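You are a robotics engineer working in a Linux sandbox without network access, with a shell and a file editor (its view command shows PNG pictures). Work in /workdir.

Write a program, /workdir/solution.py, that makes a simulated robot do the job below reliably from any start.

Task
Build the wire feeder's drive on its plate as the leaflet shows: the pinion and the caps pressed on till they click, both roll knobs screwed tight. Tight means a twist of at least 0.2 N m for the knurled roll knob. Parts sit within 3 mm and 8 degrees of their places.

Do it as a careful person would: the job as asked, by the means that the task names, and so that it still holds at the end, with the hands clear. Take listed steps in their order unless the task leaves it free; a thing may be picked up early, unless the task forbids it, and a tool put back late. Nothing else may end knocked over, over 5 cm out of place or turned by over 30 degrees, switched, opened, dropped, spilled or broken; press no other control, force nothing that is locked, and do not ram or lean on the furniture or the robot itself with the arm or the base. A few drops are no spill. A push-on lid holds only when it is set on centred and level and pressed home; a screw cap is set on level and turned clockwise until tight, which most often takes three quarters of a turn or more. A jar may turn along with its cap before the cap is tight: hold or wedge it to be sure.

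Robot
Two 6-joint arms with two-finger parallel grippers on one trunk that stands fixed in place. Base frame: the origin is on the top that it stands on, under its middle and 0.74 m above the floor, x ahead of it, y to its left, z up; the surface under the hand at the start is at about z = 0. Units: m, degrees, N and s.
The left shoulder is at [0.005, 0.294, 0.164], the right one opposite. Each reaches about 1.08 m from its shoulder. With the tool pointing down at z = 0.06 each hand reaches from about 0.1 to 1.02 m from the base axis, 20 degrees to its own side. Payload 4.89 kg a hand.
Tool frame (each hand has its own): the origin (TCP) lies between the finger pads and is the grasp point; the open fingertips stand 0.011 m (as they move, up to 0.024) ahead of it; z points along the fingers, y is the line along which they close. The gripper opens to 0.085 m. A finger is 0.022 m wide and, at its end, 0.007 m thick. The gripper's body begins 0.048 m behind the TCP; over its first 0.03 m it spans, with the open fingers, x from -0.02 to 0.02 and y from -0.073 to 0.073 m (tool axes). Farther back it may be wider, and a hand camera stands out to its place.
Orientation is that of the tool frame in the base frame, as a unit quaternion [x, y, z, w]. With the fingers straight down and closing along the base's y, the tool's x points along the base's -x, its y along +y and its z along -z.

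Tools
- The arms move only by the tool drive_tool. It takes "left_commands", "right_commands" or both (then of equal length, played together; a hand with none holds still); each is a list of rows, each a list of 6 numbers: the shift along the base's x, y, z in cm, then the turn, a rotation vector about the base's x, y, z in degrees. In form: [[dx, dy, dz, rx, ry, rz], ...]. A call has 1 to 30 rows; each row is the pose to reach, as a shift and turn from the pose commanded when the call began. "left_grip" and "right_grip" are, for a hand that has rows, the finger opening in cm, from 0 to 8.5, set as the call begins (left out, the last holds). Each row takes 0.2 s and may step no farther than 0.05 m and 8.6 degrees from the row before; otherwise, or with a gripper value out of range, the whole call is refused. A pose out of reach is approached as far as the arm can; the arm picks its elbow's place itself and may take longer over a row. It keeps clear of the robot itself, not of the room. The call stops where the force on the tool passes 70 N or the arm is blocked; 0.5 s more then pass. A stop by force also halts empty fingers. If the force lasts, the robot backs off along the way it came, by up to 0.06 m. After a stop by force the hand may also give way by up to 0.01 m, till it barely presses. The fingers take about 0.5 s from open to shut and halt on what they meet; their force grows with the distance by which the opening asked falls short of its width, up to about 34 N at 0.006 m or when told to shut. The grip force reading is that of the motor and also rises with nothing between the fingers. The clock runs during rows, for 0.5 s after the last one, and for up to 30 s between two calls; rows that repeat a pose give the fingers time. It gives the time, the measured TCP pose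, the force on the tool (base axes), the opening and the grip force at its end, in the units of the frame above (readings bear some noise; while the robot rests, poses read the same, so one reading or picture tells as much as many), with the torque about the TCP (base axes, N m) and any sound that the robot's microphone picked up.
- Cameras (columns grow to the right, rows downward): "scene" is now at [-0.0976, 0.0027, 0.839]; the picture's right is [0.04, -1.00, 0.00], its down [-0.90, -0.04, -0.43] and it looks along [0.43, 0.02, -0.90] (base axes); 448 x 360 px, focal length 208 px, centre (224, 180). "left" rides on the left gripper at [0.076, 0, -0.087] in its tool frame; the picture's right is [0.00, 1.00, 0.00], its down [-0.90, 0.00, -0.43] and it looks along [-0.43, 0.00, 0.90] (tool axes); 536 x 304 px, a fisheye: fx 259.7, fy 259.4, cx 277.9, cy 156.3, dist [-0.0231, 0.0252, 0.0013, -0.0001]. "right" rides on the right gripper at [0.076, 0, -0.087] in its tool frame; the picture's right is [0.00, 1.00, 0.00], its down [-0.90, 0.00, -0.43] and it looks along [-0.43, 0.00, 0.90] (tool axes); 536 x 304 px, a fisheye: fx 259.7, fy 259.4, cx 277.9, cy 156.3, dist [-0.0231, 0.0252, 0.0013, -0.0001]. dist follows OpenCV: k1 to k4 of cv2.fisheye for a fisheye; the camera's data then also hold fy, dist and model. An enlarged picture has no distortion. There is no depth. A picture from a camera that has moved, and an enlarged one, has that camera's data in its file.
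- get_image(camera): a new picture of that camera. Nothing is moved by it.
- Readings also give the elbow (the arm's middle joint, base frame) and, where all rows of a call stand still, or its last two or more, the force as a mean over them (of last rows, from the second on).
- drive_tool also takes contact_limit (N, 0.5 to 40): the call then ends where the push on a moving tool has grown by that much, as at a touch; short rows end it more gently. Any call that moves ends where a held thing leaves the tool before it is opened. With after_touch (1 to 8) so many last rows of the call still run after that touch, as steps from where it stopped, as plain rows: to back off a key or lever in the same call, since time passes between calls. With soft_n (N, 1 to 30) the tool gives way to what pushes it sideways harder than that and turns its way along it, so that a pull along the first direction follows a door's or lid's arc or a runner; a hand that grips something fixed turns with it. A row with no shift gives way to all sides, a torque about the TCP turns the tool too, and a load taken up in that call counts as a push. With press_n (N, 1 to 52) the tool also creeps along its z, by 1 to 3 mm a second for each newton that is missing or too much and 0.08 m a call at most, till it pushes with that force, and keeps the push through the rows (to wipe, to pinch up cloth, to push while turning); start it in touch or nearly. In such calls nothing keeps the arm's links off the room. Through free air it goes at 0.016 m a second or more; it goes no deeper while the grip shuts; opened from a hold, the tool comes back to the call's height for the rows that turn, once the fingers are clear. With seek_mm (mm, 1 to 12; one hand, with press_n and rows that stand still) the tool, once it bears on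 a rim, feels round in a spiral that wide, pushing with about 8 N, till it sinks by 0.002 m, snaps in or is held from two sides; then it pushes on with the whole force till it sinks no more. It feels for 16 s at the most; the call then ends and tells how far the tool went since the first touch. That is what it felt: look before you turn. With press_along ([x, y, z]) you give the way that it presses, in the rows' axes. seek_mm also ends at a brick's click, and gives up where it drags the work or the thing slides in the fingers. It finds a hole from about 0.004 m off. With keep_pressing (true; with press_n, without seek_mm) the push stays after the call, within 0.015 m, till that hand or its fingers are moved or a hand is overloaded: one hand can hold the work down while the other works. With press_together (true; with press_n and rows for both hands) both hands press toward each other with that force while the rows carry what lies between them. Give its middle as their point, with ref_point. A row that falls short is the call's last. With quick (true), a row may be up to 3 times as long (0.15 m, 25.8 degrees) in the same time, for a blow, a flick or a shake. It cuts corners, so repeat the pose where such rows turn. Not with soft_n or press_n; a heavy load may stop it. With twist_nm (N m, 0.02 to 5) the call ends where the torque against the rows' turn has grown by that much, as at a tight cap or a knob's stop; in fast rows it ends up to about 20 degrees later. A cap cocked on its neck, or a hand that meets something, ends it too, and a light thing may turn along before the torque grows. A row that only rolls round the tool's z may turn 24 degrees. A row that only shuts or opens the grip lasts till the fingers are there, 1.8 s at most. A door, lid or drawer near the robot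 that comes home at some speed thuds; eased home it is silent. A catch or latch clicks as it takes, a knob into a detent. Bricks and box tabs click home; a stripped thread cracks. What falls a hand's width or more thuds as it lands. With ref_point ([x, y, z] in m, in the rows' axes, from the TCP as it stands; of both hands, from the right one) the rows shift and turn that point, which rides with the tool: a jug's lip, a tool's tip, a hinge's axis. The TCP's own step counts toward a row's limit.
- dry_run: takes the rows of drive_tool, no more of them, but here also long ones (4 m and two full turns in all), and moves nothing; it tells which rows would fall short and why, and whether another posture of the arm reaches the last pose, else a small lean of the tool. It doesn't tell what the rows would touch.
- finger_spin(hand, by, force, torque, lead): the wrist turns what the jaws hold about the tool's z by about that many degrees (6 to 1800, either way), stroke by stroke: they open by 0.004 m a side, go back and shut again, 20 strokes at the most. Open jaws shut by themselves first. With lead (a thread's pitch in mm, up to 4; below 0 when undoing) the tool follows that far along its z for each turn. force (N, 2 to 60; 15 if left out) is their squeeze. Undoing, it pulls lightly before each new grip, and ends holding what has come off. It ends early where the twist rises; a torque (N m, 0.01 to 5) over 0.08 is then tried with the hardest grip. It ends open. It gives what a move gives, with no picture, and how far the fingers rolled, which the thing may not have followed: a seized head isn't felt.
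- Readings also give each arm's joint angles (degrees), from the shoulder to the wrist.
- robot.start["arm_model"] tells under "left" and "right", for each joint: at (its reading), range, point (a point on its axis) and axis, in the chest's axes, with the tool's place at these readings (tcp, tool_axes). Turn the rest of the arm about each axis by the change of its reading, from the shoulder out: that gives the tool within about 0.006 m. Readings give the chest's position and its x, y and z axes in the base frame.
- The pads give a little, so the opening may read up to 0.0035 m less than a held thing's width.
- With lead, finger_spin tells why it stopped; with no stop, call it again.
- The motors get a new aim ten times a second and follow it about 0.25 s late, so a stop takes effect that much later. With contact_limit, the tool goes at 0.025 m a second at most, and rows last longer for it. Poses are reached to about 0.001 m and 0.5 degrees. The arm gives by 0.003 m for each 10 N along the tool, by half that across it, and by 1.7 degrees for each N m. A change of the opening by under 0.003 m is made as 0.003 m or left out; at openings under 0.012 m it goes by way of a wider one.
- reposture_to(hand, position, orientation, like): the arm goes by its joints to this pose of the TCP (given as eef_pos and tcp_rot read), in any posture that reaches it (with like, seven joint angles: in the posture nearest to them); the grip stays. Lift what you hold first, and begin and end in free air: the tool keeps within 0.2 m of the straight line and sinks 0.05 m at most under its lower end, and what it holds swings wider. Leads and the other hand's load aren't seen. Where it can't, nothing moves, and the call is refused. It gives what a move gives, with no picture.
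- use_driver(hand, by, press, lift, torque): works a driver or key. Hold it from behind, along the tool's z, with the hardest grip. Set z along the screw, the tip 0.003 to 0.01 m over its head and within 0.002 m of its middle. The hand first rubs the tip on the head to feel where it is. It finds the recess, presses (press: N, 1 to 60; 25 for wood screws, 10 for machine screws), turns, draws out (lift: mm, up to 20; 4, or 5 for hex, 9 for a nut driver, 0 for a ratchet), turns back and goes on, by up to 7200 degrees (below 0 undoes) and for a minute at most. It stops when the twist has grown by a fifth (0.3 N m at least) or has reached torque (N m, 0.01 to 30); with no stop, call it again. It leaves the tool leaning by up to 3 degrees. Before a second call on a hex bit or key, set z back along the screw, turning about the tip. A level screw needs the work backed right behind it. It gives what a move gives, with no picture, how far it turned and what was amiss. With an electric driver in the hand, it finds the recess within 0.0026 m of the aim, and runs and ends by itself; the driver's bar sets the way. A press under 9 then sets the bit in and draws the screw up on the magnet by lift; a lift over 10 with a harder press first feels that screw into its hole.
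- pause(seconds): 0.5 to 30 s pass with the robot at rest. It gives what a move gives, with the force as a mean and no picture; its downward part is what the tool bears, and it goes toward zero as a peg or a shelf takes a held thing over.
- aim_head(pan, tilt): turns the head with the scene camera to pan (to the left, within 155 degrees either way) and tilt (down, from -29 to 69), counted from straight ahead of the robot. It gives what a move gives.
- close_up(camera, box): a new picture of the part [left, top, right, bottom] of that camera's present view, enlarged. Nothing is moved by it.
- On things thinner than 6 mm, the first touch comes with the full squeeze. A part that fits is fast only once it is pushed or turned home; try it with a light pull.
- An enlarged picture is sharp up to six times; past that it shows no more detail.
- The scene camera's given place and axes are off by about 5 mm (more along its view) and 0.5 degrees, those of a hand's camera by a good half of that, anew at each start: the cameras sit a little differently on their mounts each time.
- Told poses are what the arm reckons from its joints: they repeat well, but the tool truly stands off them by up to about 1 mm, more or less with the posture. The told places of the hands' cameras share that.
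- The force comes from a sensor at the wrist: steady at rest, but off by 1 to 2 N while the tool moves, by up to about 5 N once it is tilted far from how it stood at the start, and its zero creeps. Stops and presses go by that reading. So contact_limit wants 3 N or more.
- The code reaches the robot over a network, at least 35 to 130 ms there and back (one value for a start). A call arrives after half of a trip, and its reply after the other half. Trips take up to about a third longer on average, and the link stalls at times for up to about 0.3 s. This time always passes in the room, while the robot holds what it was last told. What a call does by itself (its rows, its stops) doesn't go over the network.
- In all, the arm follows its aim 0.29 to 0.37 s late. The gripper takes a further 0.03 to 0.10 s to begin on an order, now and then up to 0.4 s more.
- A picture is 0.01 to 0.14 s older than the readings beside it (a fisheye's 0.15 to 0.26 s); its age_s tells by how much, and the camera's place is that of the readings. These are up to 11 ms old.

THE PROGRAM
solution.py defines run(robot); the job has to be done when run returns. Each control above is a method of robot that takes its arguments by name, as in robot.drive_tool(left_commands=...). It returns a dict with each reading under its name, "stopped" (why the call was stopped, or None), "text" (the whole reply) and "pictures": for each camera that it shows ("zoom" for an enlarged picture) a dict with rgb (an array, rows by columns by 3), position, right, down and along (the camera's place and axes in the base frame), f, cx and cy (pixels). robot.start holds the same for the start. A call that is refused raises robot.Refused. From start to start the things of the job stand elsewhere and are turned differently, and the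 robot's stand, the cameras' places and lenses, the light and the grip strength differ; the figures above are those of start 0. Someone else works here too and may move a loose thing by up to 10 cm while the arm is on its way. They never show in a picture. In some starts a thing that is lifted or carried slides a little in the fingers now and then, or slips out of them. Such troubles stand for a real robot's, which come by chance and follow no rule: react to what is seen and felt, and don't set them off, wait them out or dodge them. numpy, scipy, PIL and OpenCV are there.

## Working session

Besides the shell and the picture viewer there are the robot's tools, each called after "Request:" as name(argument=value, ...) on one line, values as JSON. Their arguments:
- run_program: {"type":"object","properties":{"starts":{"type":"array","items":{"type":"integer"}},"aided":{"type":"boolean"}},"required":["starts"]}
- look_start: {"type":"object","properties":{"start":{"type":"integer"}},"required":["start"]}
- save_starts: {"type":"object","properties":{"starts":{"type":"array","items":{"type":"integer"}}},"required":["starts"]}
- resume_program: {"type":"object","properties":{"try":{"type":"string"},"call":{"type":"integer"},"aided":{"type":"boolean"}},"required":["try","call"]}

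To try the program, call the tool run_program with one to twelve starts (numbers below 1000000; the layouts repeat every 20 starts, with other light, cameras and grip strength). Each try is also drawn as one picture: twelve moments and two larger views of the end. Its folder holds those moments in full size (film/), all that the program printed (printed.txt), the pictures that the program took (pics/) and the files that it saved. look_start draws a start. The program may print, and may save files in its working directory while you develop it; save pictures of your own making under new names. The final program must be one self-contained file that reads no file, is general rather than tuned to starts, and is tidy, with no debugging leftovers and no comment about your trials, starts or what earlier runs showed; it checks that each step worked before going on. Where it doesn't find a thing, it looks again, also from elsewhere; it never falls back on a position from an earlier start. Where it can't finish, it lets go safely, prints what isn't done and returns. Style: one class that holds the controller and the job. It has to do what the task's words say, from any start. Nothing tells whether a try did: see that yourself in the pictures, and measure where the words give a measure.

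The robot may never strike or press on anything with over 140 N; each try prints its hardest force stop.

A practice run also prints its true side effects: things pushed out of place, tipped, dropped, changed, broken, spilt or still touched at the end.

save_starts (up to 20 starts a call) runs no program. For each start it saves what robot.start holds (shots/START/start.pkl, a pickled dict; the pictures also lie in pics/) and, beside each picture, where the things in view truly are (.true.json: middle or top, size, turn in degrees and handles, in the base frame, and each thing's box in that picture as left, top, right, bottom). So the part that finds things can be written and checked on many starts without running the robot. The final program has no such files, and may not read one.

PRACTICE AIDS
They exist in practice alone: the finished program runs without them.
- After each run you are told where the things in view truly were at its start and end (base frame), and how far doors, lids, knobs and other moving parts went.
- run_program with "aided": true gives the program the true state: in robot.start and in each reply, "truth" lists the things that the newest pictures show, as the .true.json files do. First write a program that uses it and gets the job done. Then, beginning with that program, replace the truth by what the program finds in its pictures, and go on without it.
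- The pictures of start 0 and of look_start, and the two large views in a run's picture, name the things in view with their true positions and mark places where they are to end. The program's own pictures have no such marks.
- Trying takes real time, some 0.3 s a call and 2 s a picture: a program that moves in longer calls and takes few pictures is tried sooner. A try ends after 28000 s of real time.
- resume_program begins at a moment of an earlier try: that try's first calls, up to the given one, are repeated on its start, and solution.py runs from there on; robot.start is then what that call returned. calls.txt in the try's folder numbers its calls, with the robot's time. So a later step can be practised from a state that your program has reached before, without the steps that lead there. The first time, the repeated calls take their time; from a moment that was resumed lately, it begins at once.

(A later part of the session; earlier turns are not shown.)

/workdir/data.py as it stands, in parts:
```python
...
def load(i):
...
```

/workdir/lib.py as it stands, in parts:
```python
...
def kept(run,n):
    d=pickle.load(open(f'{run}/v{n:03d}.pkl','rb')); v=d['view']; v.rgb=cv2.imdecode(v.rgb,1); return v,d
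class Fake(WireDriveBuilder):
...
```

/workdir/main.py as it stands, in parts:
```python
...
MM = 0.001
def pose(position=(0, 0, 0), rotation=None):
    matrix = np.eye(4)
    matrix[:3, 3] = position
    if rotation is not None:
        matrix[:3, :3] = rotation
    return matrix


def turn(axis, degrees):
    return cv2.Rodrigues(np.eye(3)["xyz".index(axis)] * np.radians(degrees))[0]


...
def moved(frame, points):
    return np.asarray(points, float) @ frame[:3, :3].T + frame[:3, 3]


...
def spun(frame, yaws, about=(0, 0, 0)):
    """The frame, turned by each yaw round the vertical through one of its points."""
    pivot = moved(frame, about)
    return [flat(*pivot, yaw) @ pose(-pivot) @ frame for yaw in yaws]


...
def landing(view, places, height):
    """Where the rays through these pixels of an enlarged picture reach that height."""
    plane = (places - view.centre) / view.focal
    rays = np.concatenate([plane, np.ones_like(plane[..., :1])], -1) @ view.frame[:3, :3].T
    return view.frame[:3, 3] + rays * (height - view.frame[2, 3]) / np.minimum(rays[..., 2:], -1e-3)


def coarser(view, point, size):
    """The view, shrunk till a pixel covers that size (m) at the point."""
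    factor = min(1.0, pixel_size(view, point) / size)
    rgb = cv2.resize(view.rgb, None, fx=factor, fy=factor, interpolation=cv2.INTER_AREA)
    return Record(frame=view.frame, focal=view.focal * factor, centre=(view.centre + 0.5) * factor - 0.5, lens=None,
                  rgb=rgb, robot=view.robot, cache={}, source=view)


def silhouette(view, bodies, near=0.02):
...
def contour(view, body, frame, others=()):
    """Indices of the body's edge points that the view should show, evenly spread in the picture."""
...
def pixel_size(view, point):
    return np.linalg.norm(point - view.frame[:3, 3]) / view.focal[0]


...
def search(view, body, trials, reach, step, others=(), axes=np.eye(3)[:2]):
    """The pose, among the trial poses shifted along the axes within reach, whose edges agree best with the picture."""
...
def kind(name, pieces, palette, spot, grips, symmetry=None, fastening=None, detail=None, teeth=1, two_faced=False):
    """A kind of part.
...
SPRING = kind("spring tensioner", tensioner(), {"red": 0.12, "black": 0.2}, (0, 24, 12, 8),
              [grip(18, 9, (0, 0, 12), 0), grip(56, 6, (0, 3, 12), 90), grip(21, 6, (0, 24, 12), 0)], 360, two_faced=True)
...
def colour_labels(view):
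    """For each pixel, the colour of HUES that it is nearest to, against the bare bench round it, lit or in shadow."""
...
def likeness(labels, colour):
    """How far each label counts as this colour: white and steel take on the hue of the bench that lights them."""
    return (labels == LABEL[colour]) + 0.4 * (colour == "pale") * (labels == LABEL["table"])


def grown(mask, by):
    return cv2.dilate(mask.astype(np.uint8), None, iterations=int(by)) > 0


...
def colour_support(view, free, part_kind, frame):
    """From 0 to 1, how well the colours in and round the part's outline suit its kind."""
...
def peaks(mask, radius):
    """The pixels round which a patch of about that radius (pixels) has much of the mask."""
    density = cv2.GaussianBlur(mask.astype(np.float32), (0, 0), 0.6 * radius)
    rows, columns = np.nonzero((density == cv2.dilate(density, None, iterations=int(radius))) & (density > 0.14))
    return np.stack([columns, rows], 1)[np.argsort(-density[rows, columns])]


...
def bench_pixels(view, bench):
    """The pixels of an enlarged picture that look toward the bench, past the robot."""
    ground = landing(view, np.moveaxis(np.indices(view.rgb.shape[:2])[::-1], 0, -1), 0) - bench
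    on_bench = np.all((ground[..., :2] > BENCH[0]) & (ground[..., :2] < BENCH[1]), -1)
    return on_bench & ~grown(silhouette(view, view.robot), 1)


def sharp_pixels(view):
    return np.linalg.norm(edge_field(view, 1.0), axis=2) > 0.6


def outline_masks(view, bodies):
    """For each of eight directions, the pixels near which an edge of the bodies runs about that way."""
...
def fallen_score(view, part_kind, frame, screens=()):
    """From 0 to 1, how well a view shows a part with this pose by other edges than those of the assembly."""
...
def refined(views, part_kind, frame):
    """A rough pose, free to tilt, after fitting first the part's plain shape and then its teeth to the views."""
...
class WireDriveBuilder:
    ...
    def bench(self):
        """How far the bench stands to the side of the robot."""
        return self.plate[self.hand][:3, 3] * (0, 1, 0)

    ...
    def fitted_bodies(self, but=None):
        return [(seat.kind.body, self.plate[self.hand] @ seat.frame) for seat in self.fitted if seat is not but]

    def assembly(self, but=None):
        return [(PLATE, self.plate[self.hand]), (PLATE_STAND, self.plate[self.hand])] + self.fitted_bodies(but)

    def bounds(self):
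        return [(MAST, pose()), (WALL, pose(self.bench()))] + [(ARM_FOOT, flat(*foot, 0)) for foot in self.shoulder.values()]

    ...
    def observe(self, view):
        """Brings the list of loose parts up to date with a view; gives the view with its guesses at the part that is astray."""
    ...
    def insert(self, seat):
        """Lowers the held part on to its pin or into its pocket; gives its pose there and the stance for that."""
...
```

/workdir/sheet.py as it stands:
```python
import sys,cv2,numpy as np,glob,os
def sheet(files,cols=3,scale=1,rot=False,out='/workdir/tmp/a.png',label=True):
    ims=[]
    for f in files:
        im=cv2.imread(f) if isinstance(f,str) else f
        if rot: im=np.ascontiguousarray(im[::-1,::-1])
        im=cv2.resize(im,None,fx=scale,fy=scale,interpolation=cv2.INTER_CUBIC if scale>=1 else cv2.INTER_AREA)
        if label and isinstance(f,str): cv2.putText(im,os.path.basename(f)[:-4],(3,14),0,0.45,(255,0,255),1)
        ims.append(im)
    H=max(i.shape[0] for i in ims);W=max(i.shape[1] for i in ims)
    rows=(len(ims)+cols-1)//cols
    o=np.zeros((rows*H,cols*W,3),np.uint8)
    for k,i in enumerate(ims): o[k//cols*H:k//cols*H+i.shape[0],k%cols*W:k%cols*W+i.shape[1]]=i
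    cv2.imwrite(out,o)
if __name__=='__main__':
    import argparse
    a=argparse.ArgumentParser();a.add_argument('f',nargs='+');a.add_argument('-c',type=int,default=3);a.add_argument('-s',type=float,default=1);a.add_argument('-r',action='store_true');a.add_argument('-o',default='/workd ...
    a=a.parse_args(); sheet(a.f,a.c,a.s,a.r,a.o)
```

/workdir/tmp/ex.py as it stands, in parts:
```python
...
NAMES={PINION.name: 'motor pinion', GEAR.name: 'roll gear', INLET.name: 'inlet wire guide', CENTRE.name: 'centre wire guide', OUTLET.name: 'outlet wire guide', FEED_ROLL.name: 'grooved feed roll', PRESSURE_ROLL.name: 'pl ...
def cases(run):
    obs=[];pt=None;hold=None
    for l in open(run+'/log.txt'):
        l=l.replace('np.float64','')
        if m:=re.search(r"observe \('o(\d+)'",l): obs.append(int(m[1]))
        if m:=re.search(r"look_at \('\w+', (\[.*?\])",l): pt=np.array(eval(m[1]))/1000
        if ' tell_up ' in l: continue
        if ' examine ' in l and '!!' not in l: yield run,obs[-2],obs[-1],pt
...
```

```bash
cd /workdir && for r in runs/035_*; do echo $r; grep -E "STAGED|tell_up|spare_place|locate seated|!! (pick|insert)" $r/log.txt | sed -E "s/\('spring tensioner', //; s/shift.*tilt/tilt/" | cut -c14-140; done | cut -c1-125 | head -150
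```

```text
runs/035_start400
  !! pick RuntimeError it is no longer where it was seen
    locate tell_up o17 q 0.80 tilt 0.5 truth ([0.6, 0.7, 1.7], 0, np.float64(-0.2))
  tell_up [268.1, 417.6, 10.4], 'tilt', 0.7, 'score', 0.85, 'truth', ([0.9, 0.4, 1.6], 0, np.float64(-0.3))) cpu 6.1
  spare_place ([461.8, 420.9, 28.0, 20.0, -15.1], 0.2)
    locate tell_up o23 q 0.79 tilt 2.4 truth ([1.0, 0.2, 1.2], 0, np.float64(-0.7))
  tell_up [312.4, 425.8, 10.9], 'tilt', 3.6, 'score', 0.8, 'truth', ([0.6, 0.2, 1.1], 0, np.float64(-0.6))) cpu 5.5
STAGED DROP left spring tensioner 0.15 [340.1, 384.8, 122.7, 29.9, -8.1]
    locate tell_up o29 q 0.83 tilt 90.5 truth ([0.0, 0.9, 1.5], 90, np.float64(10.6))
    locate tell_up o31 q 0.82 tilt 91.1 truth ([-0.2, 1.0, 1.5], 90, np.float64(19.4))
  tell_up [393.8, 323.2, 8.6], 'tilt', 91.2, 'score', 0.8, 'truth', ([0.2, 0.8, 1.4], 90, np.float64(22.6))) cpu 10.8
  spare_place ([471.0, 423.9, 23.1, 20.0, -65.0], 32.3)
    locate tell_up o36 q 0.81 tilt 1.7 truth ([-1.1, 0.5, 1.1], 0, np.float64(-0.3))
  tell_up [468.9, 422.1, 11.0], 'tilt', 0.4, 'score', 0.81, 'truth', ([0.1, 0.9, 1.0], 0, np.float64(-0.4))) cpu 6.9
  !! insert RuntimeError it does not go on to its place
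  spare_place ([518.0, 389.2, 33.5, 20.0, -0.2], 0.1)
    locate tell_up o44 q 0.81 tilt 4.8 truth ([0.0, 1.2, 1.0], 0, np.float64(0.1))
  tell_up [520.6, 389.6, 11.1], 'tilt', 4.3, 'score', 0.75, 'truth', ([0.4, 1.4, 0.9], 0, np.float64(-1.5))) cpu 5.7
    locate seated o47 q 0.81 tilt 0.2 truth ([1.1, 1.6, -0.3], 0, np.float64(0.1))
    locate seated o49 q 0.83 tilt 0.3 truth ([0.5, 1.4, -0.2], 0, np.float64(-0.0))
STAGED DROP right spring tensioner 0.53 [417.7, -238.8, 126.9, -3.3, 39.7]
    locate tell_up o58 q 0.85 tilt 92.4 truth ([0.8, -1.3, 0.3], 90, np.float64(-31.7))
  tell_up [548.5, -429.9, 9.7], 'tilt', 92.0, 'score', 0.79, 'truth', ([0.5, -1.1, 0.3], 90, np.float64(-27.7))) cpu 5.4
  spare_place ([547.0, -414.8, 22.5, -20.0, 40.7], 0.2)
    locate tell_up o63 q 0.81 tilt 1.5 truth ([-0.0, -0.1, -0.9], 0, np.float64(-0.3))
  tell_up [561.4, -419.9, 13.0], 'tilt', 0.9, 'score', 0.81, 'truth', ([0.6, -0.1, -1.0], 0, np.float64(-0.9))) cpu 4.9
    locate seated o66 q 0.90 tilt 0.6 truth ([-0.4, -0.5, -0.1], 0, np.float64(0.2))
    locate seated o68 q 0.85 tilt 0.3 truth ([0.6, 1.5, 0.0], 0, np.float64(-0.1))
    locate seated o70 q 0.86 tilt 0.6 truth ([-0.4, -1.1, 1.0], 0, np.float64(0.3))
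runs/035_start401
STAGED DROP left spring tensioner 0.45 [424.5, -177.4, 119.9, -16.8, 19.2]
    locate tell_up o17 q 0.70 tilt 91.0 truth ([0.7, 0.1, -0.4], 90, np.float64(162.0))
    locate tell_up o19 q 0.77 tilt 90.2 truth ([1.0, 0.2, -0.3], 90, np.float64(173.9))
  tell_up [477.2, -139.9, 10.4], 'tilt', 88.7, 'score', 0.82, 'truth', ([0.8, -0.1, -0.4], 90, np.float64(-45.7))) cpu 30.8
  spare_place ([476.4, -212.6, 19.9, -40.0, -65.0], 8.6)
    locate tell_up o26 q 0.83 tilt 90.9 truth ([0.4, 0.2, 0.2], 90, np.float64(-161.0))
  tell_up [487.9, -246.8, 9.9], 'tilt', 87.0, 'score', 0.82, 'truth', ([0.1, -0.2, 0.1], 90, np.float64(48.1))) cpu 4.8
  spare_place ([486.6, -379.8, 22.1, -40.0, 45.0], 1.9)
    locate tell_up o31 q 0.77 tilt 1.4 truth ([-0.0, 0.8, 0.9], 0, np.float64(-0.5))
  tell_up [498.2, -390.0, 11.1], 'tilt', 1.5, 'score', 0.73, 'truth', ([0.8, -0.0, 0.9], 0, np.float64(-0.4))) cpu 5.9
    locate seated o34 q 0.86 tilt 0.5 truth ([0.8, 0.0, 0.9], 0, np.float64(-0.3))
    locate seated o36 q 0.86 tilt 0.4 truth ([-0.4, -0.1, 0.6], 0, np.float64(-0.2))
STAGED DROP right spring tensioner 0.32 [367.6, 262.2, 104.4, 24.7, 11.6]
    locate tell_up o43 q 0.84 tilt 91.3 truth ([-0.5, -0.4, 0.7], 90, np.float64(149.3))
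    locate tell_up o45 q 0.79 tilt 94.2 truth ([-0.8, -0.8, 0.6], 90, np.float64(127.4))
  tell_up [362.4, 292.8, 9.3], 'tilt', 86.7, 'score', 0.78, 'truth', ([-0.4, -0.8, 0.7], 90, np.float64(-56.6))) cpu 21.2
  spare_place ([474.2, 397.0, 20.4, 20.0, -65.0], 5.8)
    locate tell_up o50 q 0.74 tilt 0.9 truth ([-2.4, -1.0, 0.9], 0, np.float64(-1.8))
  tell_up [461.3, 392.3, 11.1], 'tilt', 1.0, 'score', 0.78, 'truth', ([-1.3, -0.3, 0.9], 0, np.float64(0.1))) cpu 7.5
    locate seated o53 q 0.83 tilt 0.4 truth ([-0.7, -0.1, -0.2], 0, np.float64(-0.7))
    locate seated o55 q 0.85 tilt 0.4 truth ([-0.6, -0.3, 0.3], 0, np.float64(-0.2))
    locate seated o57 q 0.84 tilt 0.5 truth ([0.3, -0.2, 1.3], 0, np.float64(-0.5))
runs/035_start403
STAGED DROP left spring tensioner 0.56 [410.5, 224.1, 134.7, 0.6, -15.1]
    locate tell_up o17 q 0.60 tilt 6.6 truth ([1.0, -2.8, 0.1], 90, np.float64(93.1))
    locate tell_up o19 q 0.64 tilt 7.0 truth ([1.4, -2.6, 0.1], 90, np.float64(92.8))
  tell_up [275.1, 134.9, 9.9], 'tilt', 172.9, 'score', 0.62, 'truth', ([0.9, -1.9, 0.1], 90, np.float64(-86.4))) cpu 28.8
  spare_place ([464.8, 337.7, 18.6, 0.0, -65.0], 103.1)
    locate tell_up o24 q 0.77 tilt 0.8 truth ([-0.1, -0.2, 1.5], 180, np.float64(179.4))
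  tell_up [451.8, 338.7, 10.5], 'tilt', 178.7, 'score', 0.79, 'truth', ([1.2, -0.7, 1.5], 180, np.float64(-0.5))) cpu 9.7
  spare_place ([440.5, 327.4, 33.2, 40.0, 45.0], 75.5)
    locate tell_up o29 q 0.80 tilt 2.6 truth ([1.0, -0.5, 1.0], 0, np.float64(0.1))
    locate tell_up o31 q 0.82 tilt 0.8 truth ([1.5, -2.1, 1.0], 0, np.float64(-0.1))
  tell_up [430.1, 319.9, 11.1], 'tilt', 1.8, 'score', 0.8, 'truth', ([0.9, -0.9, 0.9], 0, np.float64(0.0))) cpu 17.4
    locate seated o34 q 0.87 tilt 0.3 truth ([0.8, -0.6, 0.5], 0, np.float64(-0.2))
    locate seated o36 q 0.85 tilt 0.1 truth ([1.2, -1.3, -0.5], 0, np.float64(0.0))
STAGED DROP right spring tensioner 0.19 [374.9, -319.2, 122.5, -19.1, -27.7]
    locate tell_up o43 q 0.77 tilt 11.2 truth ([-0.4, 0.6, -0.2], 90, np.float64(-90.0))
    locate tell_up o45 q 0.66 tilt 11.2 truth ([-0.6, 0.7, -0.2], 90, np.float64(-89.7))
  tell_up [275.3, -248.1, 10.3], 'tilt', 168.9, 'score', 0.62, 'truth', ([-1.3, 1.1, -0.3], 90, np.float64(90.9))) cpu 27.1
  spare_place ([443.4, -354.1, 39.3, -40.0, 45.0], 76.5)
    locate tell_up o53 q 0.74 tilt 90.3 truth ([-1.0, 0.7, -0.5], 90, np.float64(-0.6))
  tell_up [462.0, -369.1, 28.5], 'tilt', 90.0, 'score', 0.79, 'truth', ([-1.0, 0.1, -0.5], 90, np.float64(-2.9))) cpu 5.7
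  spare_place ([449.1, -382.2, 25.8, -40.0, 40.9], 0.2)
    locate tell_up o58 q 0.81 tilt 0.6 truth ([-0.7, 0.5, 0.1], 0, np.float64(0.1))
  tell_up [460.3, -392.9, 12.0], 'tilt', 1.0, 'score', 0.77, 'truth', ([-0.3, 0.9, -0.0], 0, np.float64(0.1))) cpu 4.8
    locate seated o62 q 0.84 tilt 0.2 truth ([-0.4, 0.7, -0.6], 0, np.float64(-0.1))
    locate seated o64 q 0.87 tilt 0.1 truth ([1.2, -1.3, -0.6], 0, np.float64(0.0))
    locate seated o66 q 0.86 tilt 0.4 truth ([-1.2, 0.2, 1.1], 0, np.float64(-0.1))
runs/035_start404
STAGED DROP left spring tensioner 0.76 [397.6, 157.9, 196.1, 7.3, -57.1]
    locate tell_up o17 q 0.72 tilt 0.8 truth ([-0.6, 0.1, -0.4], 180, np.float64(179.8))
  tell_up [280.5, 135.7, 12.4], 'tilt', 178.9, 'score', 0.82, 'truth', ([-0.5, -0.7, -0.4], 180, np.float64(-0.5))) cpu 15.8
  spare_place ([488.7, 365.9, 18.6, 20.0, -65.0], 85.2)
    locate tell_up o22 q 0.79 tilt 90.4 truth ([0.1, -0.2, 1.0], 90, np.float64(-173.9))
  tell_up [474.6, 362.0, 9.0], 'tilt', 89.2, 'score', 0.7, 'truth', ([0.4, 0.0, 1.0], 90, np.float64(13.8))) cpu 5.7
  !! pick RuntimeError it slipped out of the fingers
    locate tell_up o28 q 0.77 tilt 0.4 truth ([0.1, -0.5, 0.2], 0, np.float64(-1.6))
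  tell_up [499.0, 381.6, 11.9], 'tilt', 1.1, 'score', 0.83, 'truth', ([-0.0, -0.6, 0.1], 0, np.float64(-0.1))) cpu 5.0
    locate seated o31 q 0.86 tilt 0.2 truth ([0.4, -0.1, -0.1], 0, np.float64(-0.6))
    locate seated o33 q 0.83 tilt 0.3 truth ([0.1, -0.6, 0.5], 0, np.float64(-0.1))
STAGED DROP right spring tensioner 0.37 [364.8, -281.9, 134.8, 12.4, 21.0]
    locate tell_up o41 q 0.76 tilt 89.5 truth ([-0.2, -0.9, 0.6], 90, np.float64(-7.6))
  tell_up [473.4, -353.6, 9.4], 'tilt', 89.9, 'score', 0.83, 'truth', ([-0.4, -1.4, 0.6], 90, np.float64(-2.7))) cpu 8.3
  spare_place ([510.9, -358.6, 20.8, 0.0, -59.5], 0.1)
    locate tell_up o46 q 0.79 tilt 1.3 truth ([-1.4, -1.3, 0.5], 0, np.float64(-0.6))
  tell_up [493.5, -357.9, 11.5], 'tilt', 1.1, 'score', 0.88, 'truth', ([-0.5, -1.1, 0.5], 0, np.float64(-0.2))) cpu 5.3
    locate seated o50 q 0.76 tilt 0.3 truth ([-0.6, 0.1, 1.0], 0, np.float64(-0.4))
    locate seated o52 q 0.83 tilt 0.4 truth ([0.1, -0.4, 0.5], 0, np.float64(-0.2))
    locate seated o54 q 0.63 tilt 0.3 truth ([-0.7, -1.1, 2.3], 0, np.float64(0.0))
runs/035_start405
STAGED DROP left spring tensioner 0.8 [398.4, -18.8, 163.2, -0.2, -9.9]
    locate tell_up o17 q 0.80 tilt 2.2 truth ([-0.2, -0.9, 0.1], 180, np.float64(180.0))
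  tell_up [478.8, 26.0, 11.9], 'tilt', 177.8, 'score', 0.79, 'truth', ([0.2, -1.0, 0.1], 180, np.float64(-0.1))) cpu 18.4
  spare_place ([496.2, -303.4, 38.8, -20.0, -65.0], 98.7)
    locate tell_up o25 q 0.74 tilt 90.1 truth ([0.0, -0.5, -1.1], 90, np.float64(179.9))
  tell_up [488.1, -299.4, 29.1], 'tilt', 89.2, 'score', 0.48, 'truth', ([-0.1, -0.6, -1.1], 90, np.float64(0.1))) cpu 5.1
  spare_place ([498.0, -298.6, 25.0, 0.0, -46.1], 0.0)
    locate tell_up o30 q 0.81 tilt 1.4 truth ([-0.2, -0.1, -0.4], 0, np.float64(-0.8))
  tell_up [482.0, -297.6, 12.5], 'tilt', 0.7, 'score', 0.83, 'truth', ([-0.0, -0.4, -0.5], 0, np.float64(0.5))) cpu 8.5
    locate seated o33 q 0.83 tilt 0.1 truth ([-0.0, -0.2, -0.9], 0, np.float64(0.2))
    locate seated o35 q 0.85 tilt 0.3 truth ([1.1, -0.2, 0.4], 0, np.float64(0.0))
STAGED DROP right spring tensioner 0.71 [378.1, 54.9, 157.2, 1.2, -19.7]
    locate tell_up o45 q 0.74 tilt 77.0 truth ([0.5, 0.1, 0.8], 79, np.float64(2.4))
  tell_up [328.3, 56.6, 77.3], 'tilt', 78.1, 'score', 0.77, 'truth', ([0.7, -0.6, 0.7], 79, np.float64(1.0))) cpu 23.9
  spare_place ([472.7, 425.4, 23.8, 20.0, -65.0], 20.7)
    locate tell_up o50 q 0.76 tilt 0.8 truth ([0.9, -0.0, 1.1], 0, np.float64(-0.4))
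  tell_up [462.9, 419.5, 11.0], 'tilt', 1.1, 'score', 0.8, 'truth', ([1.1, -0.5, 1.0], 0, np.float64(-0.1))) cpu 4.8
    locate seated o53 q 0.89 tilt 0.6 truth ([0.5, -0.0, 0.8], 0, np.float64(0.0))
    locate seated o55 q 0.86 tilt 0.3 truth ([1.3, -0.0, 0.5], 0, np.float64(0.0))
    locate seated o57 q 0.83 tilt 0.2 truth ([-0.2, -1.0, -0.4], 0, np.float64(-0.1))
runs/035_start406
STAGED DROP left spring tensioner 0.23 [383.4, 342.4, 127.9, -15.0, -21.1]
    locate tell_up o16 q 0.79 tilt 91.7 truth ([1.3, -0.5, 0.6], 90, np.float64(33.1))
  tell_up [370.9, 369.4, 9.4], 'tilt', 91.2, 'score', 0.78, 'truth', ([1.1, -0.4, 0.6], 90, np.float64(47.7))) cpu 8.2
  spare_place ([445.3, 355.0, 22.5, 40.0, 40.3], 0.3)
    locate tell_up o21 q 0.81 tilt 1.0 truth ([-0.5, -0.6, 2.2], 0, np.float64(0.4))
  tell_up [454.3, 365.1, 9.8], 'tilt', 1.5, 'score', 0.73, 'truth', ([0.7, -0.1, 2.2], 0, np.float64(0.2))) cpu 5.0
    locate seated o24 q 0.82 tilt 0.4 truth ([0.6, -0.5, 0.5], 0, np.float64(-0.4))
    locate seated o26 q 0.79 tilt 0.3 truth ([0.6, -0.6, 0.6], 0, np.float64(-0.1))
STAGED DROP right spring tensioner 0.23 [343.8, -318.5, 104.3, -4.6, 8.0]
    locate tell_up o33 q 0.91 tilt 1.5 truth ([-0.6, -0.3, -0.2], 0, np.float64(-0.3))
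  tell_up [481.8, -306.8, 12.3], 'tilt', 0.1, 'score', 0.89, 'truth', ([-0.8, -0.2, -0.3], 0, np.float64(-0.5))) cpu 17.6
    locate seated o36 q 0.75 tilt 0.4 truth ([-1.0, -0.1, -1.0], 0, np.float64(-0.2))
    locate seated o38 q 0.82 tilt 0.3 truth ([0.8, -0.7, 0.8], 0, np.float64(-0.1))
    locate seated o40 q 0.87 tilt 0.4 truth ([-1.9, -0.4, 0.7], 0, np.float64(-0.2))
runs/035_start407
STAGED DROP left spring tensioner 0.42 [408.7, -201.5, 121.1, 0.8, 11.7]
    locate tell_up o18 q 0.68 tilt 94.3 truth ([-1.3, -0.1, 0.3], 90, np.float64(-48.7))
  tell_up [409.4, -162.5, 9.7], 'tilt', 95.5, 'score', 0.8, 'truth', ([-1.4, 0.5, 0.3], 90, np.float64(-64.3))) cpu 15.6
  spare_place ([569.0, -350.5, 18.6, 0.0, -65.0], 33.6)
    locate tell_up o23 q 0.72 tilt 2.0 truth ([-1.9, -0.0, -0.6], 0, np.float64(0.4))
  tell_up [560.4, -349.4, 12.6], 'tilt', 2.7, 'score', 0.87, 'truth', ([-1.4, 0.4, -0.6], 0, np.float64(0.2))) cpu 4.8
    locate seated o26 q 0.84 tilt 0.3 truth ([-1.0, -0.1, -0.5], 0, np.float64(0.1))
    locate seated o28 q 0.82 tilt 0.5 truth ([-0.3, -1.5, 0.3], 0, np.float64(0.1))
STAGED DROP right spring tensioner 0.46 [405.3, 164.0, 136.0, 10.5, 12.9]
    locate tell_up o35 q 0.83 tilt 88.6 truth ([0.6, -1.0, 1.5], 90, np.float64(-163.1))
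  tell_up [471.7, 153.0, 8.6], 'tilt', 91.7, 'score', 0.77, 'truth', ([0.3, -1.0, 1.4], 90, np.float64(20.1))) cpu 12.3
  spare_place ([523.9, 260.3, 23.7, 20.0, -65.0], 27.5)
    locate tell_up o40 q 0.78 tilt 0.9 truth ([1.0, -0.2, 0.6], 0, np.float64(-0.2))
```

```bash
cd /workdir && cat lib.py | head -60; r=runs/035_start403; grep -n -B8 -A2 "tell_up o17\|tell_up o43" $r/log.txt | cut -c1-170; rm -f tmp/a.png; python - <<'EOF'
import cv2,glob,numpy as np
ims=[cv2.resize(cv2.imread(glob.glob(f'/workdir/runs/035_start403/o{n:03d}_*')[0]),(420,420)) for n in (14,15,17,40,41,43)]
cv2.imwrite('/workdir/tmp/a.png',np.vstack([np.hstack(ims[:3]),np.hstack(ims[3:])]))
EOF
```

```text
import sys; sys.path.insert(0,'/workdir')
from main import *
import json,glob,pickle,os,time
from sheet import sheet
def lv(f):
    j=json.load(open(f[:-4]+'.json')); j['rgb']=cv2.imread(f)[...,::-1]; v=view_of(j); v.json=j; return v
def draw(view,body,frame,others=(),scale=1,im=None,col=(0,0,255)):
    if im is None: im=cv2.resize(np.ascontiguousarray(view.rgb[...,::-1]),None,fx=scale,fy=scale,interpolation=cv2.INTER_CUBIC)
    idx=contour(view,body,frame,others)
    for u,v in (pixels(view,moved(frame,body.points[idx]))+0.5)*scale-0.5:
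        cv2.circle(im,(int(round(u*8)),int(round(v*8))),3,col,-1,cv2.LINE_AA,3)
    return im
PAL=np.array([(160,200,220),(255,255,255),(0,0,0),(40,160,200),(0,255,255),(60,100,200),(0,0,255),(0,200,0),(255,0,0)],np.uint8)
def handview(run,n,hand):
    d=pickle.load(open(f'{run}/seat00.pkl','rb'))
    v=lv(f'{run}/pics/{n:03d}_zoom.png'); v.told=v.frame; v.frame=nudged(v.frame,d['mount_error'][hand]); return v,d
def looks(run):
    """numbers of wide hand-camera pictures, with the time"""
    t=[float(l.split()[1]) for l in open(run+'/calls.txt') if 'close_up' in l]
    fs=sorted(glob.glob(run+'/pics/*zoom.json'),key=lambda f:int(os.path.basename(f).split('_')[0]))
    lg={}
    for l in open(run+'/log.txt'):
        if ' look_at ' in l: lg[float(l.split()[0])]='left' if "'left'" in l else 'right'
    out=[]
    for f,tt in zip(fs,t):
        j=json.load(open(f))
        if j['position'][2]<0.5 and j['f']<520:
            k=min(lg,key=lambda x:abs(x-tt))
            if abs(k-tt)<1.5: out.append((int(os.path.basename(f).split('_')[0]),tt,lg[k]))
    return out
def kept(run,n):
    d=pickle.load(open(f'{run}/v{n:03d}.pkl','rb')); v=d['view']; v.rgb=cv2.imdecode(v.rgb,1); return v,d
class Fake(WireDriveBuilder):
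    def __init__(self,d):
        self.hand=d['hand']; self.plate={h:d['plate'] for h in SIDE}; self.leaflet=[(LEAFLET_STAND,d['leaflet'])]
        self.fitted=SEATS[:d['fitted']]; self.to_fit=SEATS[d['fitted']:]; self.loose=[]; self.unseen=np.zeros((0,3)); self.held=None; self.failed_grasps=[]; self.phantoms=[]; self.hints=[]; self.eyes=[]
        self.astray=next((k for k in KINDS if k.name==d.get('astray')),None)
        self.shoulder={'left':np.array([0.06,0.42]),'right':np.array([0.06,-0.42])}
KN={k.name:k for k in KINDS}
def crop(run,n,k,frame,text,size=150,span=0.085):
    v,d=kept(run,n); m=moved(frame,k.middle); s=size/(span/pixel_size(v,m)); im=draw(v,k.body,frame,(),s); c=(pixels(v,m)*s).astype(int)
    c=np.clip(c,0,np.array(im.shape[1::-1])); h=size//2; im=cv2.copyMakeBorder(im,h,h,h,h,0)[c[1]:c[1]+size,c[0]:c[0]+size].copy()
    for i,t in enumerate(text.split('|')): cv2.putText(im,t,(2,11+12*i),0,0.4,(255,0,255))
    return im
30- 110.7   196   look_at ('left', [405.0, 224.8, 115.3], [394.9, 229.1, 181.0, -29.8, -11.8], True) cpu 11.9
31- 110.7   196   recover  cpu 11.9
32- 125.6   263   observe ('o14', 19, 'guesses', [0.35, 0.26, 0.24]) cpu 15.5
33- 125.6   263   look_at ('left', [286.3, 141.2, 12.0], [238.4, 149.9, 174.9, -10.7, -0.2], True) cpu 15.6
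34- 144.3   304   observe ('o15', 20, 'guesses', [0.39, 0.47, 0.3, 0.3], 'ODD', [('spring tensioner', [275.2, 134.5, 11.9], 'tilt', 0.0, 'score', 0.47, 'truth', ([0.8, -1
35- 144.3   304   look_at ('left', [286.3, 141.2, 12.0], [373.8, 123.5, 157.7, -11.2, -44.9], True) cpu 9.6
36- 159.2   367   observe ('o16', 20, 'guesses', [0.39, 0.4, 0.28, 0.27], 'ODD', [('spring tensioner', [275.2, 134.5, 11.9], 'tilt', 0.0, 'score', 0.47, 'truth', ([0.8, -
37- 159.2   367   look_at ('left', [275.1, 134.9, 9.9], [278.6, 218.2, 160.9, -92.6, 11.9], True) cpu 16.2
38: 159.2   378     locate tell_up o17 q 0.60 shift [-0.2, 0.8, 0.0] yaw 0.4 tilt 6.6 truth ([1.0, -2.8, 0.1], 90, np.float64(93.1))
39- 178.4   419   observe ('o18', 20, 'guesses', [0.46, 0.44, 0.36, 0.36], 'ODD', [('spring tensioner', [290.4, 143.0, 12.0], 'tilt', 54.9, 'score', 0.46, 'truth', ([-14.
40- 178.4   419   look_at ('left', [275.1, 134.9, 9.9], [245.3, 173.9, 175.5, -53.1, 0.1], True) cpu 12.4
--
114- 418.9   800   look_at ('right', [366.3, -316.5, 104.7], [355.9, -319.2, 180.6, 18.5, -12.1], True) cpu 8.0
115- 418.9   800   recover  cpu 8.0
116- 429.6   833   observe ('o40', 19, 'guesses', [0.49, 0.45, 0.41, 0.4], 'ODD', [('axle cap', [319.8, -336.2, 7.0], 'tilt', 0.0, 'score', 0.8, 'truth', ([-32.8, 687.2, 
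117- 429.6   833   look_at ('right', [276.4, -251.3, 11.9], [228.0, -249.5, 174.7, -1.8, -0.2], True) cpu 16.9
118- 450.2   857   observe ('o41', 18, 'guesses', [0.32, 0.29], 'ODD', [('axle cap', [319.7, -336.3, 7.0], 'tilt', 0.0, 'score', 0.81, 'truth', ([-32.7, 687.3, -0.0], 0, 
119- 450.2   857   look_at ('right', [276.4, -251.3, 11.9], [346.3, -196.0, 157.7, 37.4, -44.8], True) cpu 8.2
120- 464.9   894   observe ('o42', 19, 'guesses', [0.45, 0.27, 0.26], 'ODD', [('roll knob', [245.6, -285.7, 8.9], 'tilt', 0.0, 'score', 0.76, 'truth', ([99.4, 599.7, 0.1]
121- 464.9   894   look_at ('right', [275.3, -248.1, 10.3], [264.2, -164.4, 160.3, -81.1, 11.8], True) cpu 11.6
122: 464.9   903     locate tell_up o43 q 0.77 shift [-1.1, 0.4, -0.2] yaw 1.1 tilt 11.2 truth ([-0.4, 0.6, -0.2], 90, np.float64(-90.0))
123- 479.6   934   observe ('o44', 19, 'guesses', [0.41, 0.49, 0.37, 0.34], 'ODD', [('roll knob', [245.7, -285.2, 8.9], 'tilt', 0.0, 'score', 0.75, 'truth', ([99.3, 599.2
124- 479.6   934   look_at ('right', [275.3, -248.1, 10.3], [212.7, -192.9, 161.3, -41.8, 12.5], True) cpu 15.3
```

View /workdir/tmp/a.png

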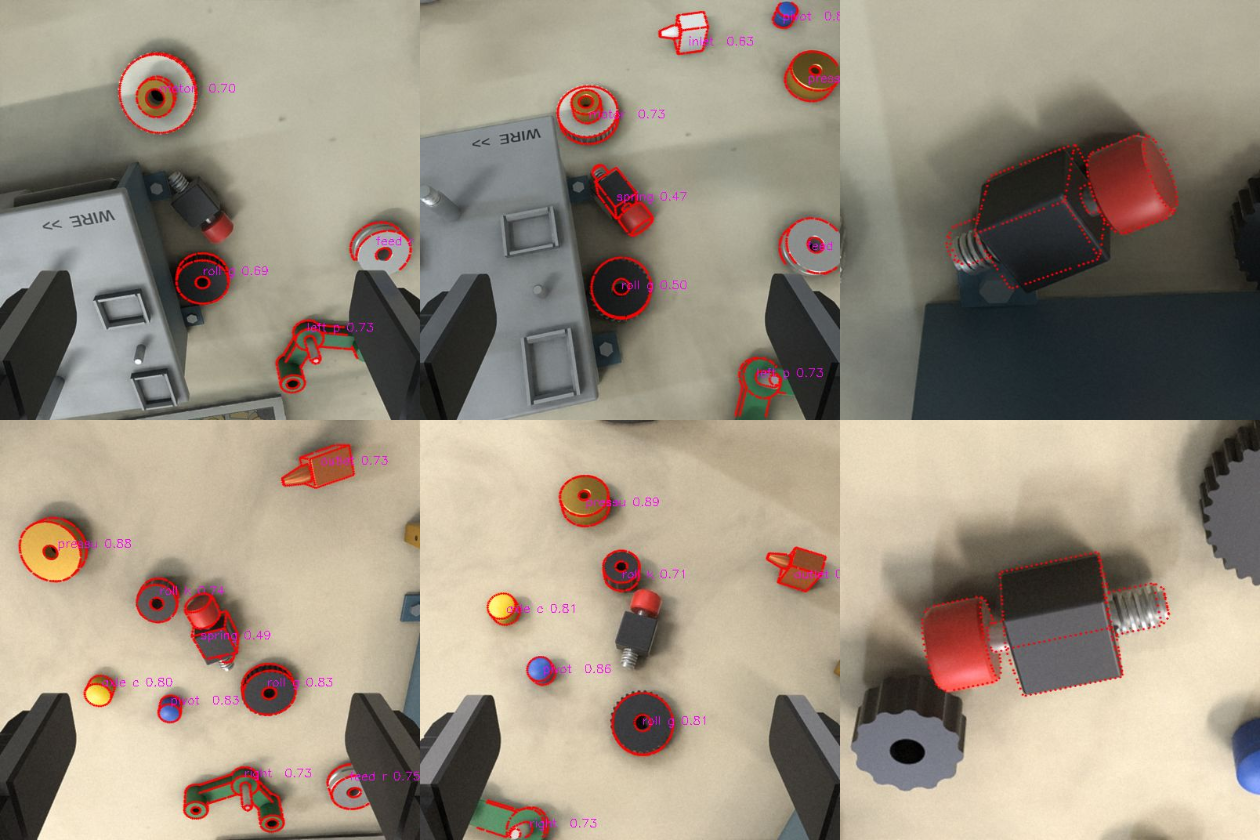

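```bash
cd /workdir && cat > tmp/side.py <<'EOF'
from lib import *
run='runs/035_start403'
for n in (14,15,16,40,41,42):
    v,d=kept(run,n); b=Fake(d); view=b.observe(v); k=SPRING
    t=min([t for t in d['truth'] if t['name']=='spring tensioner'],key=lambda t:abs(t['tilt']-90))
    size=pixel_size(view,landing(view,view.centre,0))
    own = sum(likeness(view.labels, colour) for colour in k.palette)
    unexplained = own * view.in_sight * grown(sharp_pixels(view) & ~view.outlines.any(0) & grown(own > 0, 1), 0.003 / size)
    places = peaks(unexplained, 0.8 * k.radius / size)
    low=landing(view,places,0.012); dist=np.linalg.norm(low-t['centre'],axis=1); c=low[dist.argmin()]
    rough=[(search(view,k.body,spun(pose(c,a)@pose(-k.middle),np.arange(0,360,k.step),k.middle),0.024,0.0025)) for a in k.attitudes]
    rough.sort(key=lambda r:-r[1])
    print(n,'peak',dist.argmin(),(dist.min()*1000).round(),[(round(float(s),2),int(np.linalg.norm(moved(f,k.middle)-t['centre'])*1000),round(float(abs(f[2,0])),1)) for f,s in rough[:10]])
    side=[(i,round(float(s),2),int(np.linalg.norm(moved(f,k.middle)-t['centre'])*1000)) for i,(f,s) in enumerate(rough) if abs(f[2,0])>0.99]
    f,s=search(view,k.body,spun(pose(t['centre'],turn('y',90))@pose(-k.middle),np.arange(0,360,3),k.middle),0.004,0.001); f=refined([view],k,f)
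    print('    side',side,'true',round(float(s),2),round(float(fallen_score(view,k,f)),2),round(float(colour_support(view,view.in_sight,k,f)),2))
EOF
PYTHONPATH=$PYTHONPATH:. python tmp/side.py
```

```text
14 peak 1 20.0 [(0.55, 29, 0.3), (0.53, 28, 0.3), (0.51, 28, 0.3), (0.46, 40, 0.3), (0.45, 26, 0.0), (0.44, 22, 0.3), (0.44, 12, 0.0), (0.44, 31, 0.3), (0.43, 31, 0.3), (0.43, 31, 0.3)]
    side [(57, 0.31, 6), (58, 0.31, 6)] true 0.49 0.7 1.0
15 peak 1 5.0 [(0.56, 17, 0.3), (0.55, 24, 0.0), (0.55, 17, 0.3), (0.55, 23, 0.3), (0.54, 23, 0.3), (0.52, 21, 0.3), (0.5, 19, 0.6), (0.5, 23, 0.0), (0.49, 21, 0.3), (0.49, 13, 0.0)]
    side [(45, 0.39, 3), (47, 0.38, 3)] true 0.51 0.83 1.0
16 peak 0 6.0 [(0.59, 20, 0.3), (0.56, 21, 0.0), (0.52, 22, 0.6), (0.49, 21, 0.3), (0.49, 19, 0.3), (0.49, 21, 0.3), (0.48, 13, 0.6), (0.48, 13, 0.6), (0.48, 22, 0.6), (0.47, 21, 0.3)]
    side [(41, 0.41, 3), (53, 0.39, 3)] true 0.57 0.81 1.0
40 peak 0 12.0 [(0.62, 23, 0.0), (0.6, 20, 0.3), (0.6, 16, 0.6), (0.6, 16, 0.6), (0.58, 26, 0.3), (0.58, 23, 0.3), (0.56, 19, 0.3), (0.56, 29, 0.0), (0.53, 6, 0.2), (0.53, 3, 0.9)]
    side [(35, 0.43, 2), (39, 0.42, 3)] true 0.61 0.86 1.0
41 peak 0 38.0 [(0.62, 52, 0.6), (0.61, 52, 0.0), (0.61, 45, 0.3), (0.61, 52, 0.6), (0.6, 52, 0.6), (0.6, 54, 0.6), (0.6, 47, 0.3), (0.59, 54, 0.6), (0.59, 55, 0.6), (0.59, 45, 0.3)]
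    side [(53, 0.35, 36), (55, 0.35, 36)] true 0.5 0.74 1.0
42 peak 0 9.0 [(0.5, 17, 0.6), (0.48, 8, 0.6), (0.48, 7, 0.6), (0.48, 6, 0.6), (0.47, 8, 0.6), (0.47, 7, 0.6), (0.46, 11, 0.6), (0.44, 8, 0.6), (0.44, 31, 0.0), (0.43, 19, 0.3)]
    side [(30, 0.37, 3), (35, 0.36, 2)] true 0.52 0.82 1.0
```

```bash
cd /workdir && cat tmp/lab.py; ls tmp/*.pkl
```

```text
from lib import *
def prep(run,n):
    v,d=kept(run,n); f=Fake(d); astray=f.astray; f.astray=None
    c=f.observe(v); f.astray=astray
    return f,c,d
if __name__=='__main__':
    run=sys.argv[1]; ims=[]; labs=[]
    for n in map(int,sys.argv[2:]):
        f,c,d=prep(run,n)
        im=cv2.resize(np.ascontiguousarray(c.rgb[...,::-1]),(380,380)); L=cv2.resize(PAL[c.labels]*np.where(c.in_sight,1,0.4)[...,None],(380,380),interpolation=0).astype(np.uint8)
        ims.append(np.vstack([im,L]))
    cv2.imwrite('tmp/a.png',np.hstack(ims))
tmp/coil.pkl
tmp/col.pkl
tmp/ex.pkl
tmp/ex_old.pkl
tmp/fall.pkl
tmp/feat.pkl
tmp/fix.pkl
tmp/g1.pkl
tmp/glare.pkl
tmp/plate18.pkl
tmp/plate18b.pkl
tmp/plate18c.pkl
tmp/plate5b.pkl
tmp/stand.pkl
tmp/t2.pkl
tmp/t3.pkl
```

```bash
cd /workdir && grep -l "ex.pkl\|fall.pkl" tmp/*.py; cat tmp/fall3.py | head -60; cat tmp/ex.py 2>/dev/null | head -50
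```

```text
tmp/ex.py
tmp/fall.py
tmp/fall3.py
import sys; sys.path.insert(0,'/workdir/tmp')
from col import *
R=sorted(pickle.load(open('tmp/fall.pkl','rb')),key=lambda r:-r[4])[:14]; ims=[]
for r in R:
    run='runs/'+r[0]; v,d=kept(run,r[1]); f=Fake(d); k=f.astray; c=f.observe(v)
    g=min(c.guesses,key=lambda g:abs(g.score-r[4]))
    ims.append(crop(run,r[1],k,g.frame,'%s %d|%.2f'%(r[0],r[1],g.score),200))
cv2.imwrite('tmp/a.png',np.vstack([np.hstack(ims[:7]),np.hstack(ims[7:])]))
from lib import *
import re
from multiprocessing import Pool
NAMES={PINION.name: 'motor pinion', GEAR.name: 'roll gear', INLET.name: 'inlet wire guide', CENTRE.name: 'centre wire guide', OUTLET.name: 'outlet wire guide', FEED_ROLL.name: 'grooved feed roll', PRESSURE_ROLL.name: 'plain pressure roll', KNOB.name: 'knurled roll knob'}
def cases(run):
    obs=[];pt=None;hold=None
    for l in open(run+'/log.txt'):
        l=l.replace('np.float64','')
        if m:=re.search(r"observe \('o(\d+)'",l): obs.append(int(m[1]))
        if m:=re.search(r"look_at \('\w+', (\[.*?\])",l): pt=np.array(eval(m[1]))/1000
        if ' tell_up ' in l: continue
        if ' examine ' in l and '!!' not in l: yield run,obs[-2],obs[-1],pt
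def job(a):
    run,n1,n2,pt=a; cv2.setNumThreads(1); (v1,d),(v2,d2)=kept(run,n1),kept(run,n2)
    b=Fake(d2); k=b.astray
    c='tmp/exc/%s_%d.pkl'%(run[5:],n2)
    if os.path.exists(c):
        v1,v2=pickle.load(open(c,'rb'))
        for g in v1.guesses+v2.guesses: g.kind=k
    else:
        v1,v2=b.observe(v1),b.observe(v2); v1.cache={}; v2.cache={}
        pickle.dump((v1,v2),open(c,'wb'))
    vv=[v2,v1]; b.look_at=lambda *a: vv.pop(); b.tell_up=lambda p:None
    import main
    allp=[]; tri=main.triangulate
    def t2(*a): r=tri(*a); allp.append(r); return r
    main.triangulate=t2
    t=time.time(); p=b.examine(pt); main.triangulate=tri
    p=max(allp,key=lambda p:p.score,default=None)
    fit_=[moved(f,s.kind.middle) for s,(_,f) in zip(b.fitted,b.fitted_bodies())]
    ts=[t for t in d['truth']+d2['truth'] if t['name']==NAMES.get(k.name,k.name) and all(np.linalg.norm(t['centre']-m)>0.006 for m in fit_)]
    t=min(ts,key=lambda t:np.linalg.norm(t['centre']-pt),default=None)
    real=t is not None and np.linalg.norm(t['centre']-pt)<0.035
    return dict(run=run,n1=n1,n2=n2,kind=k.name,real=real,truth=t,score=p.score if p else -1,frame=p and p.frame,g=[round(max([g.score for g in v.guesses if np.linalg.norm(np.cross(middle_of(g)-(t['centre'] if real else pt),unit(middle_of(g)-v.frame[:3,3])))<0.008],default=0),2) for v in (v1,v2)])
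if __name__=='__main__':
    jobs=[c for r in sys.argv[1:] for run in sorted(glob.glob('runs/'+r)) for c in cases(run)]
    with Pool(2) as p: R=p.map(job,jobs,2)
    pickle.dump(R,open('tmp/ex.pkl','wb'))
    print('false',sorted((round(float(r['score']),2),r['run'][5:],r['n2']) for r in R if not r['real'] and r['score']>0.2), sum(not r['real'] for r in R))
    print('false single',sorted(max(r['g']) for r in R if not r['real']))
    for r in R:
        if r['real']:
            k=KN[r['kind']]; f=r['frame']
            e=f is not None and (r['truth']['centre']-moved(f,k.middle))*1000; tl=f is not None and np.degrees(np.arccos(np.clip(f[2,2],-1,1)))
            if f is None or r['score']<0.6 or min(r['g'])<0.5 or np.linalg.norm(e)>3 or min(abs(tl-r['truth']['tilt']),abs(180-tl-r['truth']['tilt']))>5:
                print(r['run'][5:],r['n1'],r['kind'],'%.2f'%r['score'],r['g'],np.round(e,1),np.round(tl),r['truth']['tilt'],r['truth']['centre'][2])
    print(sum(r['real'] for r in R),'real')
```

```bash
cd /workdir && cat > tmp/side2.py <<'EOF'
import sys; sys.path.insert(0,'/workdir/tmp')
from ex import *
def job2(a):
    run,n1,n2,pt=a; cv2.setNumThreads(1); v,d=kept(run,n2); b=Fake(d); k=b.astray; b.astray=None
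    fit_=[moved(f,s.kind.middle) for s,(_,f) in zip(b.fitted,b.fitted_bodies())]
    ts=[t for t in d['truth'] if t['name']==NAMES.get(k.name,k.name) and all(np.linalg.norm(t['centre']-m)>0.006 for m in fit_) and np.linalg.norm(t['centre']-pt)<0.035 and t['tilt']>15]
    if not ts: return None
    t=ts[0]
    view=coarser(v, landing(v, v.centre, 0), 0.8 * MM); assembly=b.assembly()
    view.in_sight = bench_pixels(view, b.bench()) & ~grown(silhouette(view, b.bounds() + b.leaflet), 1)
    view.bench = view.in_sight & ~grown(silhouette(view, assembly), 1)
    view.labels, view.outlines = colour_labels(view), outline_masks(view, assembly)
    c=np.array(t['centre'])+(0.004,0.004,0)
    out=[]
    for at in k.attitudes:
        f,s=search(view,k.body,spun(pose(c,at)@pose(-k.middle),np.arange(0,360,k.step),k.middle),0.004+min(0.02,0.75*k.radius),0.0025)
        n=len(contour(view,k.body,f)); cs=colour_support(view,view.in_sight,k,f); area=silhouette(view,[(k.body,f)]).sum()
        sc=0
        if cs>0.1 and np.linalg.norm(moved(f,k.middle)-t['centre'])<0.012:
            sc=fallen_score(view,k,refined([view],k,f))
        out.append((s,n,cs,area,sc))
    return run,n2,k.name,t['tilt'],np.array(out)
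if __name__=='__main__':
    jobs=[c for r in sys.argv[1:] for run in sorted(glob.glob('runs/'+r)) for c in cases(run)]
    print(len(jobs))
    with Pool(2) as p: R=[r for r in p.map(job2,jobs,2) if r]
    pickle.dump(R,open('tmp/side2.pkl','wb')); print(len(R))
EOF
time PYTHONPATH=$PYTHONPATH:. timeout 570 python tmp/side2.py '02[2-9]_*' '03*'
```

```text
Traceback (most recent call last):
  File "/workdir/tmp/side2.py", line 24, in <module>
    jobs=[c for r in sys.argv[1:] for run in sorted(glob.glob('runs/'+r)) for c in cases(run)]
                                                                                   ~~~~~^^^^^
  File "/workdir/tmp/ex.py", line 7, in cases
    for l in open(run+'/log.txt'):
             ~~~~^^^^^^^^^^^^^^^^
FileNotFoundError: [Errno 2] No such file or directory: 'runs/023_start10/log.txt'

real	0m0.581s
user	0m0.695s
sys	0m0.061s
```

```bash
cd /workdir && sed -i "s/for run in sorted(glob.glob('runs\/'+r)) for c/for run in sorted(glob.glob('runs\/'+r)) if os.path.exists(run+'\/log.txt') for c/" tmp/side2.py && time PYTHONPATH=$PYTHONPATH:. timeout 570 python tmp/side2.py '02[2-9]_*' '03*' && cat > tmp/side3.py <<'EOF'
import pickle,numpy as np,collections
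R=pickle.load(open('tmp/side2.pkl','rb'))
ms={'s':lambda a:a[:,0],'s*n^.5':lambda a:a[:,0]*a[:,1]**.5,'s*n':lambda a:a[:,0]*a[:,1],'s*n^.5*cs':lambda a:a[:,0]*a[:,1]**.5*(a[:,2]>0.1),'s*cs':lambda a:a[:,0]*(a[:,2]>0.1),'s*A^.5':lambda a:a[:,0]*a[:,3]**.5,'s*A':lambda a:a[:,0]*a[:,3]}
for name,m in ms.items():
    loss=collections.defaultdict(list)
    for run,n,k,t,a in R:
        if a[:,4].max()>0.5: loss[k].append(a[:,4].max()-a[np.argsort(-m(a))[:10],4].max())
    print(name,{k[:12]:'%d/%d'%(sum(x>0.07 for x in v),len(v)) for k,v in loss.items()})
EOF
python tmp/side3.py
```

```text
315
86
s {'right pressu': '0/1', 'spring tensi': '12/29', 'roll knob': '0/2', 'inlet guide': '0/1', 'pivot cap': '0/4', 'outlet guide': '1/8', 'motor pinion': '0/4', 'centre guide': '2/24', 'feed roll': '0/1', 'roll gear': '0/1'}
s*n^.5 {'right pressu': '0/1', 'spring tensi': '4/29', 'roll knob': '0/2', 'inlet guide': '0/1', 'pivot cap': '0/4', 'outlet guide': '0/8', 'motor pinion': '0/4', 'centre guide': '2/24', 'feed roll': '0/1', 'roll gear': '0/1'}
s*n {'right pressu': '0/1', 'spring tensi': '2/29', 'roll knob': '0/2', 'inlet guide': '0/1', 'pivot cap': '0/4', 'outlet guide': '0/8', 'motor pinion': '0/4', 'centre guide': '4/24', 'feed roll': '0/1', 'roll gear': '0/1'}
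s*n^.5*cs {'right pressu': '0/1', 'spring tensi': '4/29', 'roll knob': '0/2', 'inlet guide': '0/1', 'pivot cap': '0/4', 'outlet guide': '0/8', 'motor pinion': '0/4', 'centre guide': '2/24', 'feed roll': '0/1', 'roll gear': '0/1'}
s*cs {'right pressu': '0/1', 'spring tensi': '9/29', 'roll knob': '0/2', 'inlet guide': '0/1', 'pivot cap': '0/4', 'outlet guide': '1/8', 'motor pinion': '0/4', 'centre guide': '2/24', 'feed roll': '0/1', 'roll gear': '0/1'}
s*A^.5 {'right pressu': '0/1', 'spring tensi': '0/29', 'roll knob': '0/2', 'inlet guide': '0/1', 'pivot cap': '0/4', 'outlet guide': '0/8', 'motor pinion': '0/4', 'centre guide': '8/24', 'feed roll': '0/1', 'roll gear': '0/1'}
s*A {'right pressu': '0/1', 'spring tensi': '0/29', 'roll knob': '0/2', 'inlet guide': '0/1', 'pivot cap': '0/4', 'outlet guide': '0/8', 'motor pinion': '0/4', 'centre guide': '17/24', 'feed roll': '0/1', 'roll gear': '0/1'}
real	2m29.980s
user	4m51.239s
sys	0m2.917s
```

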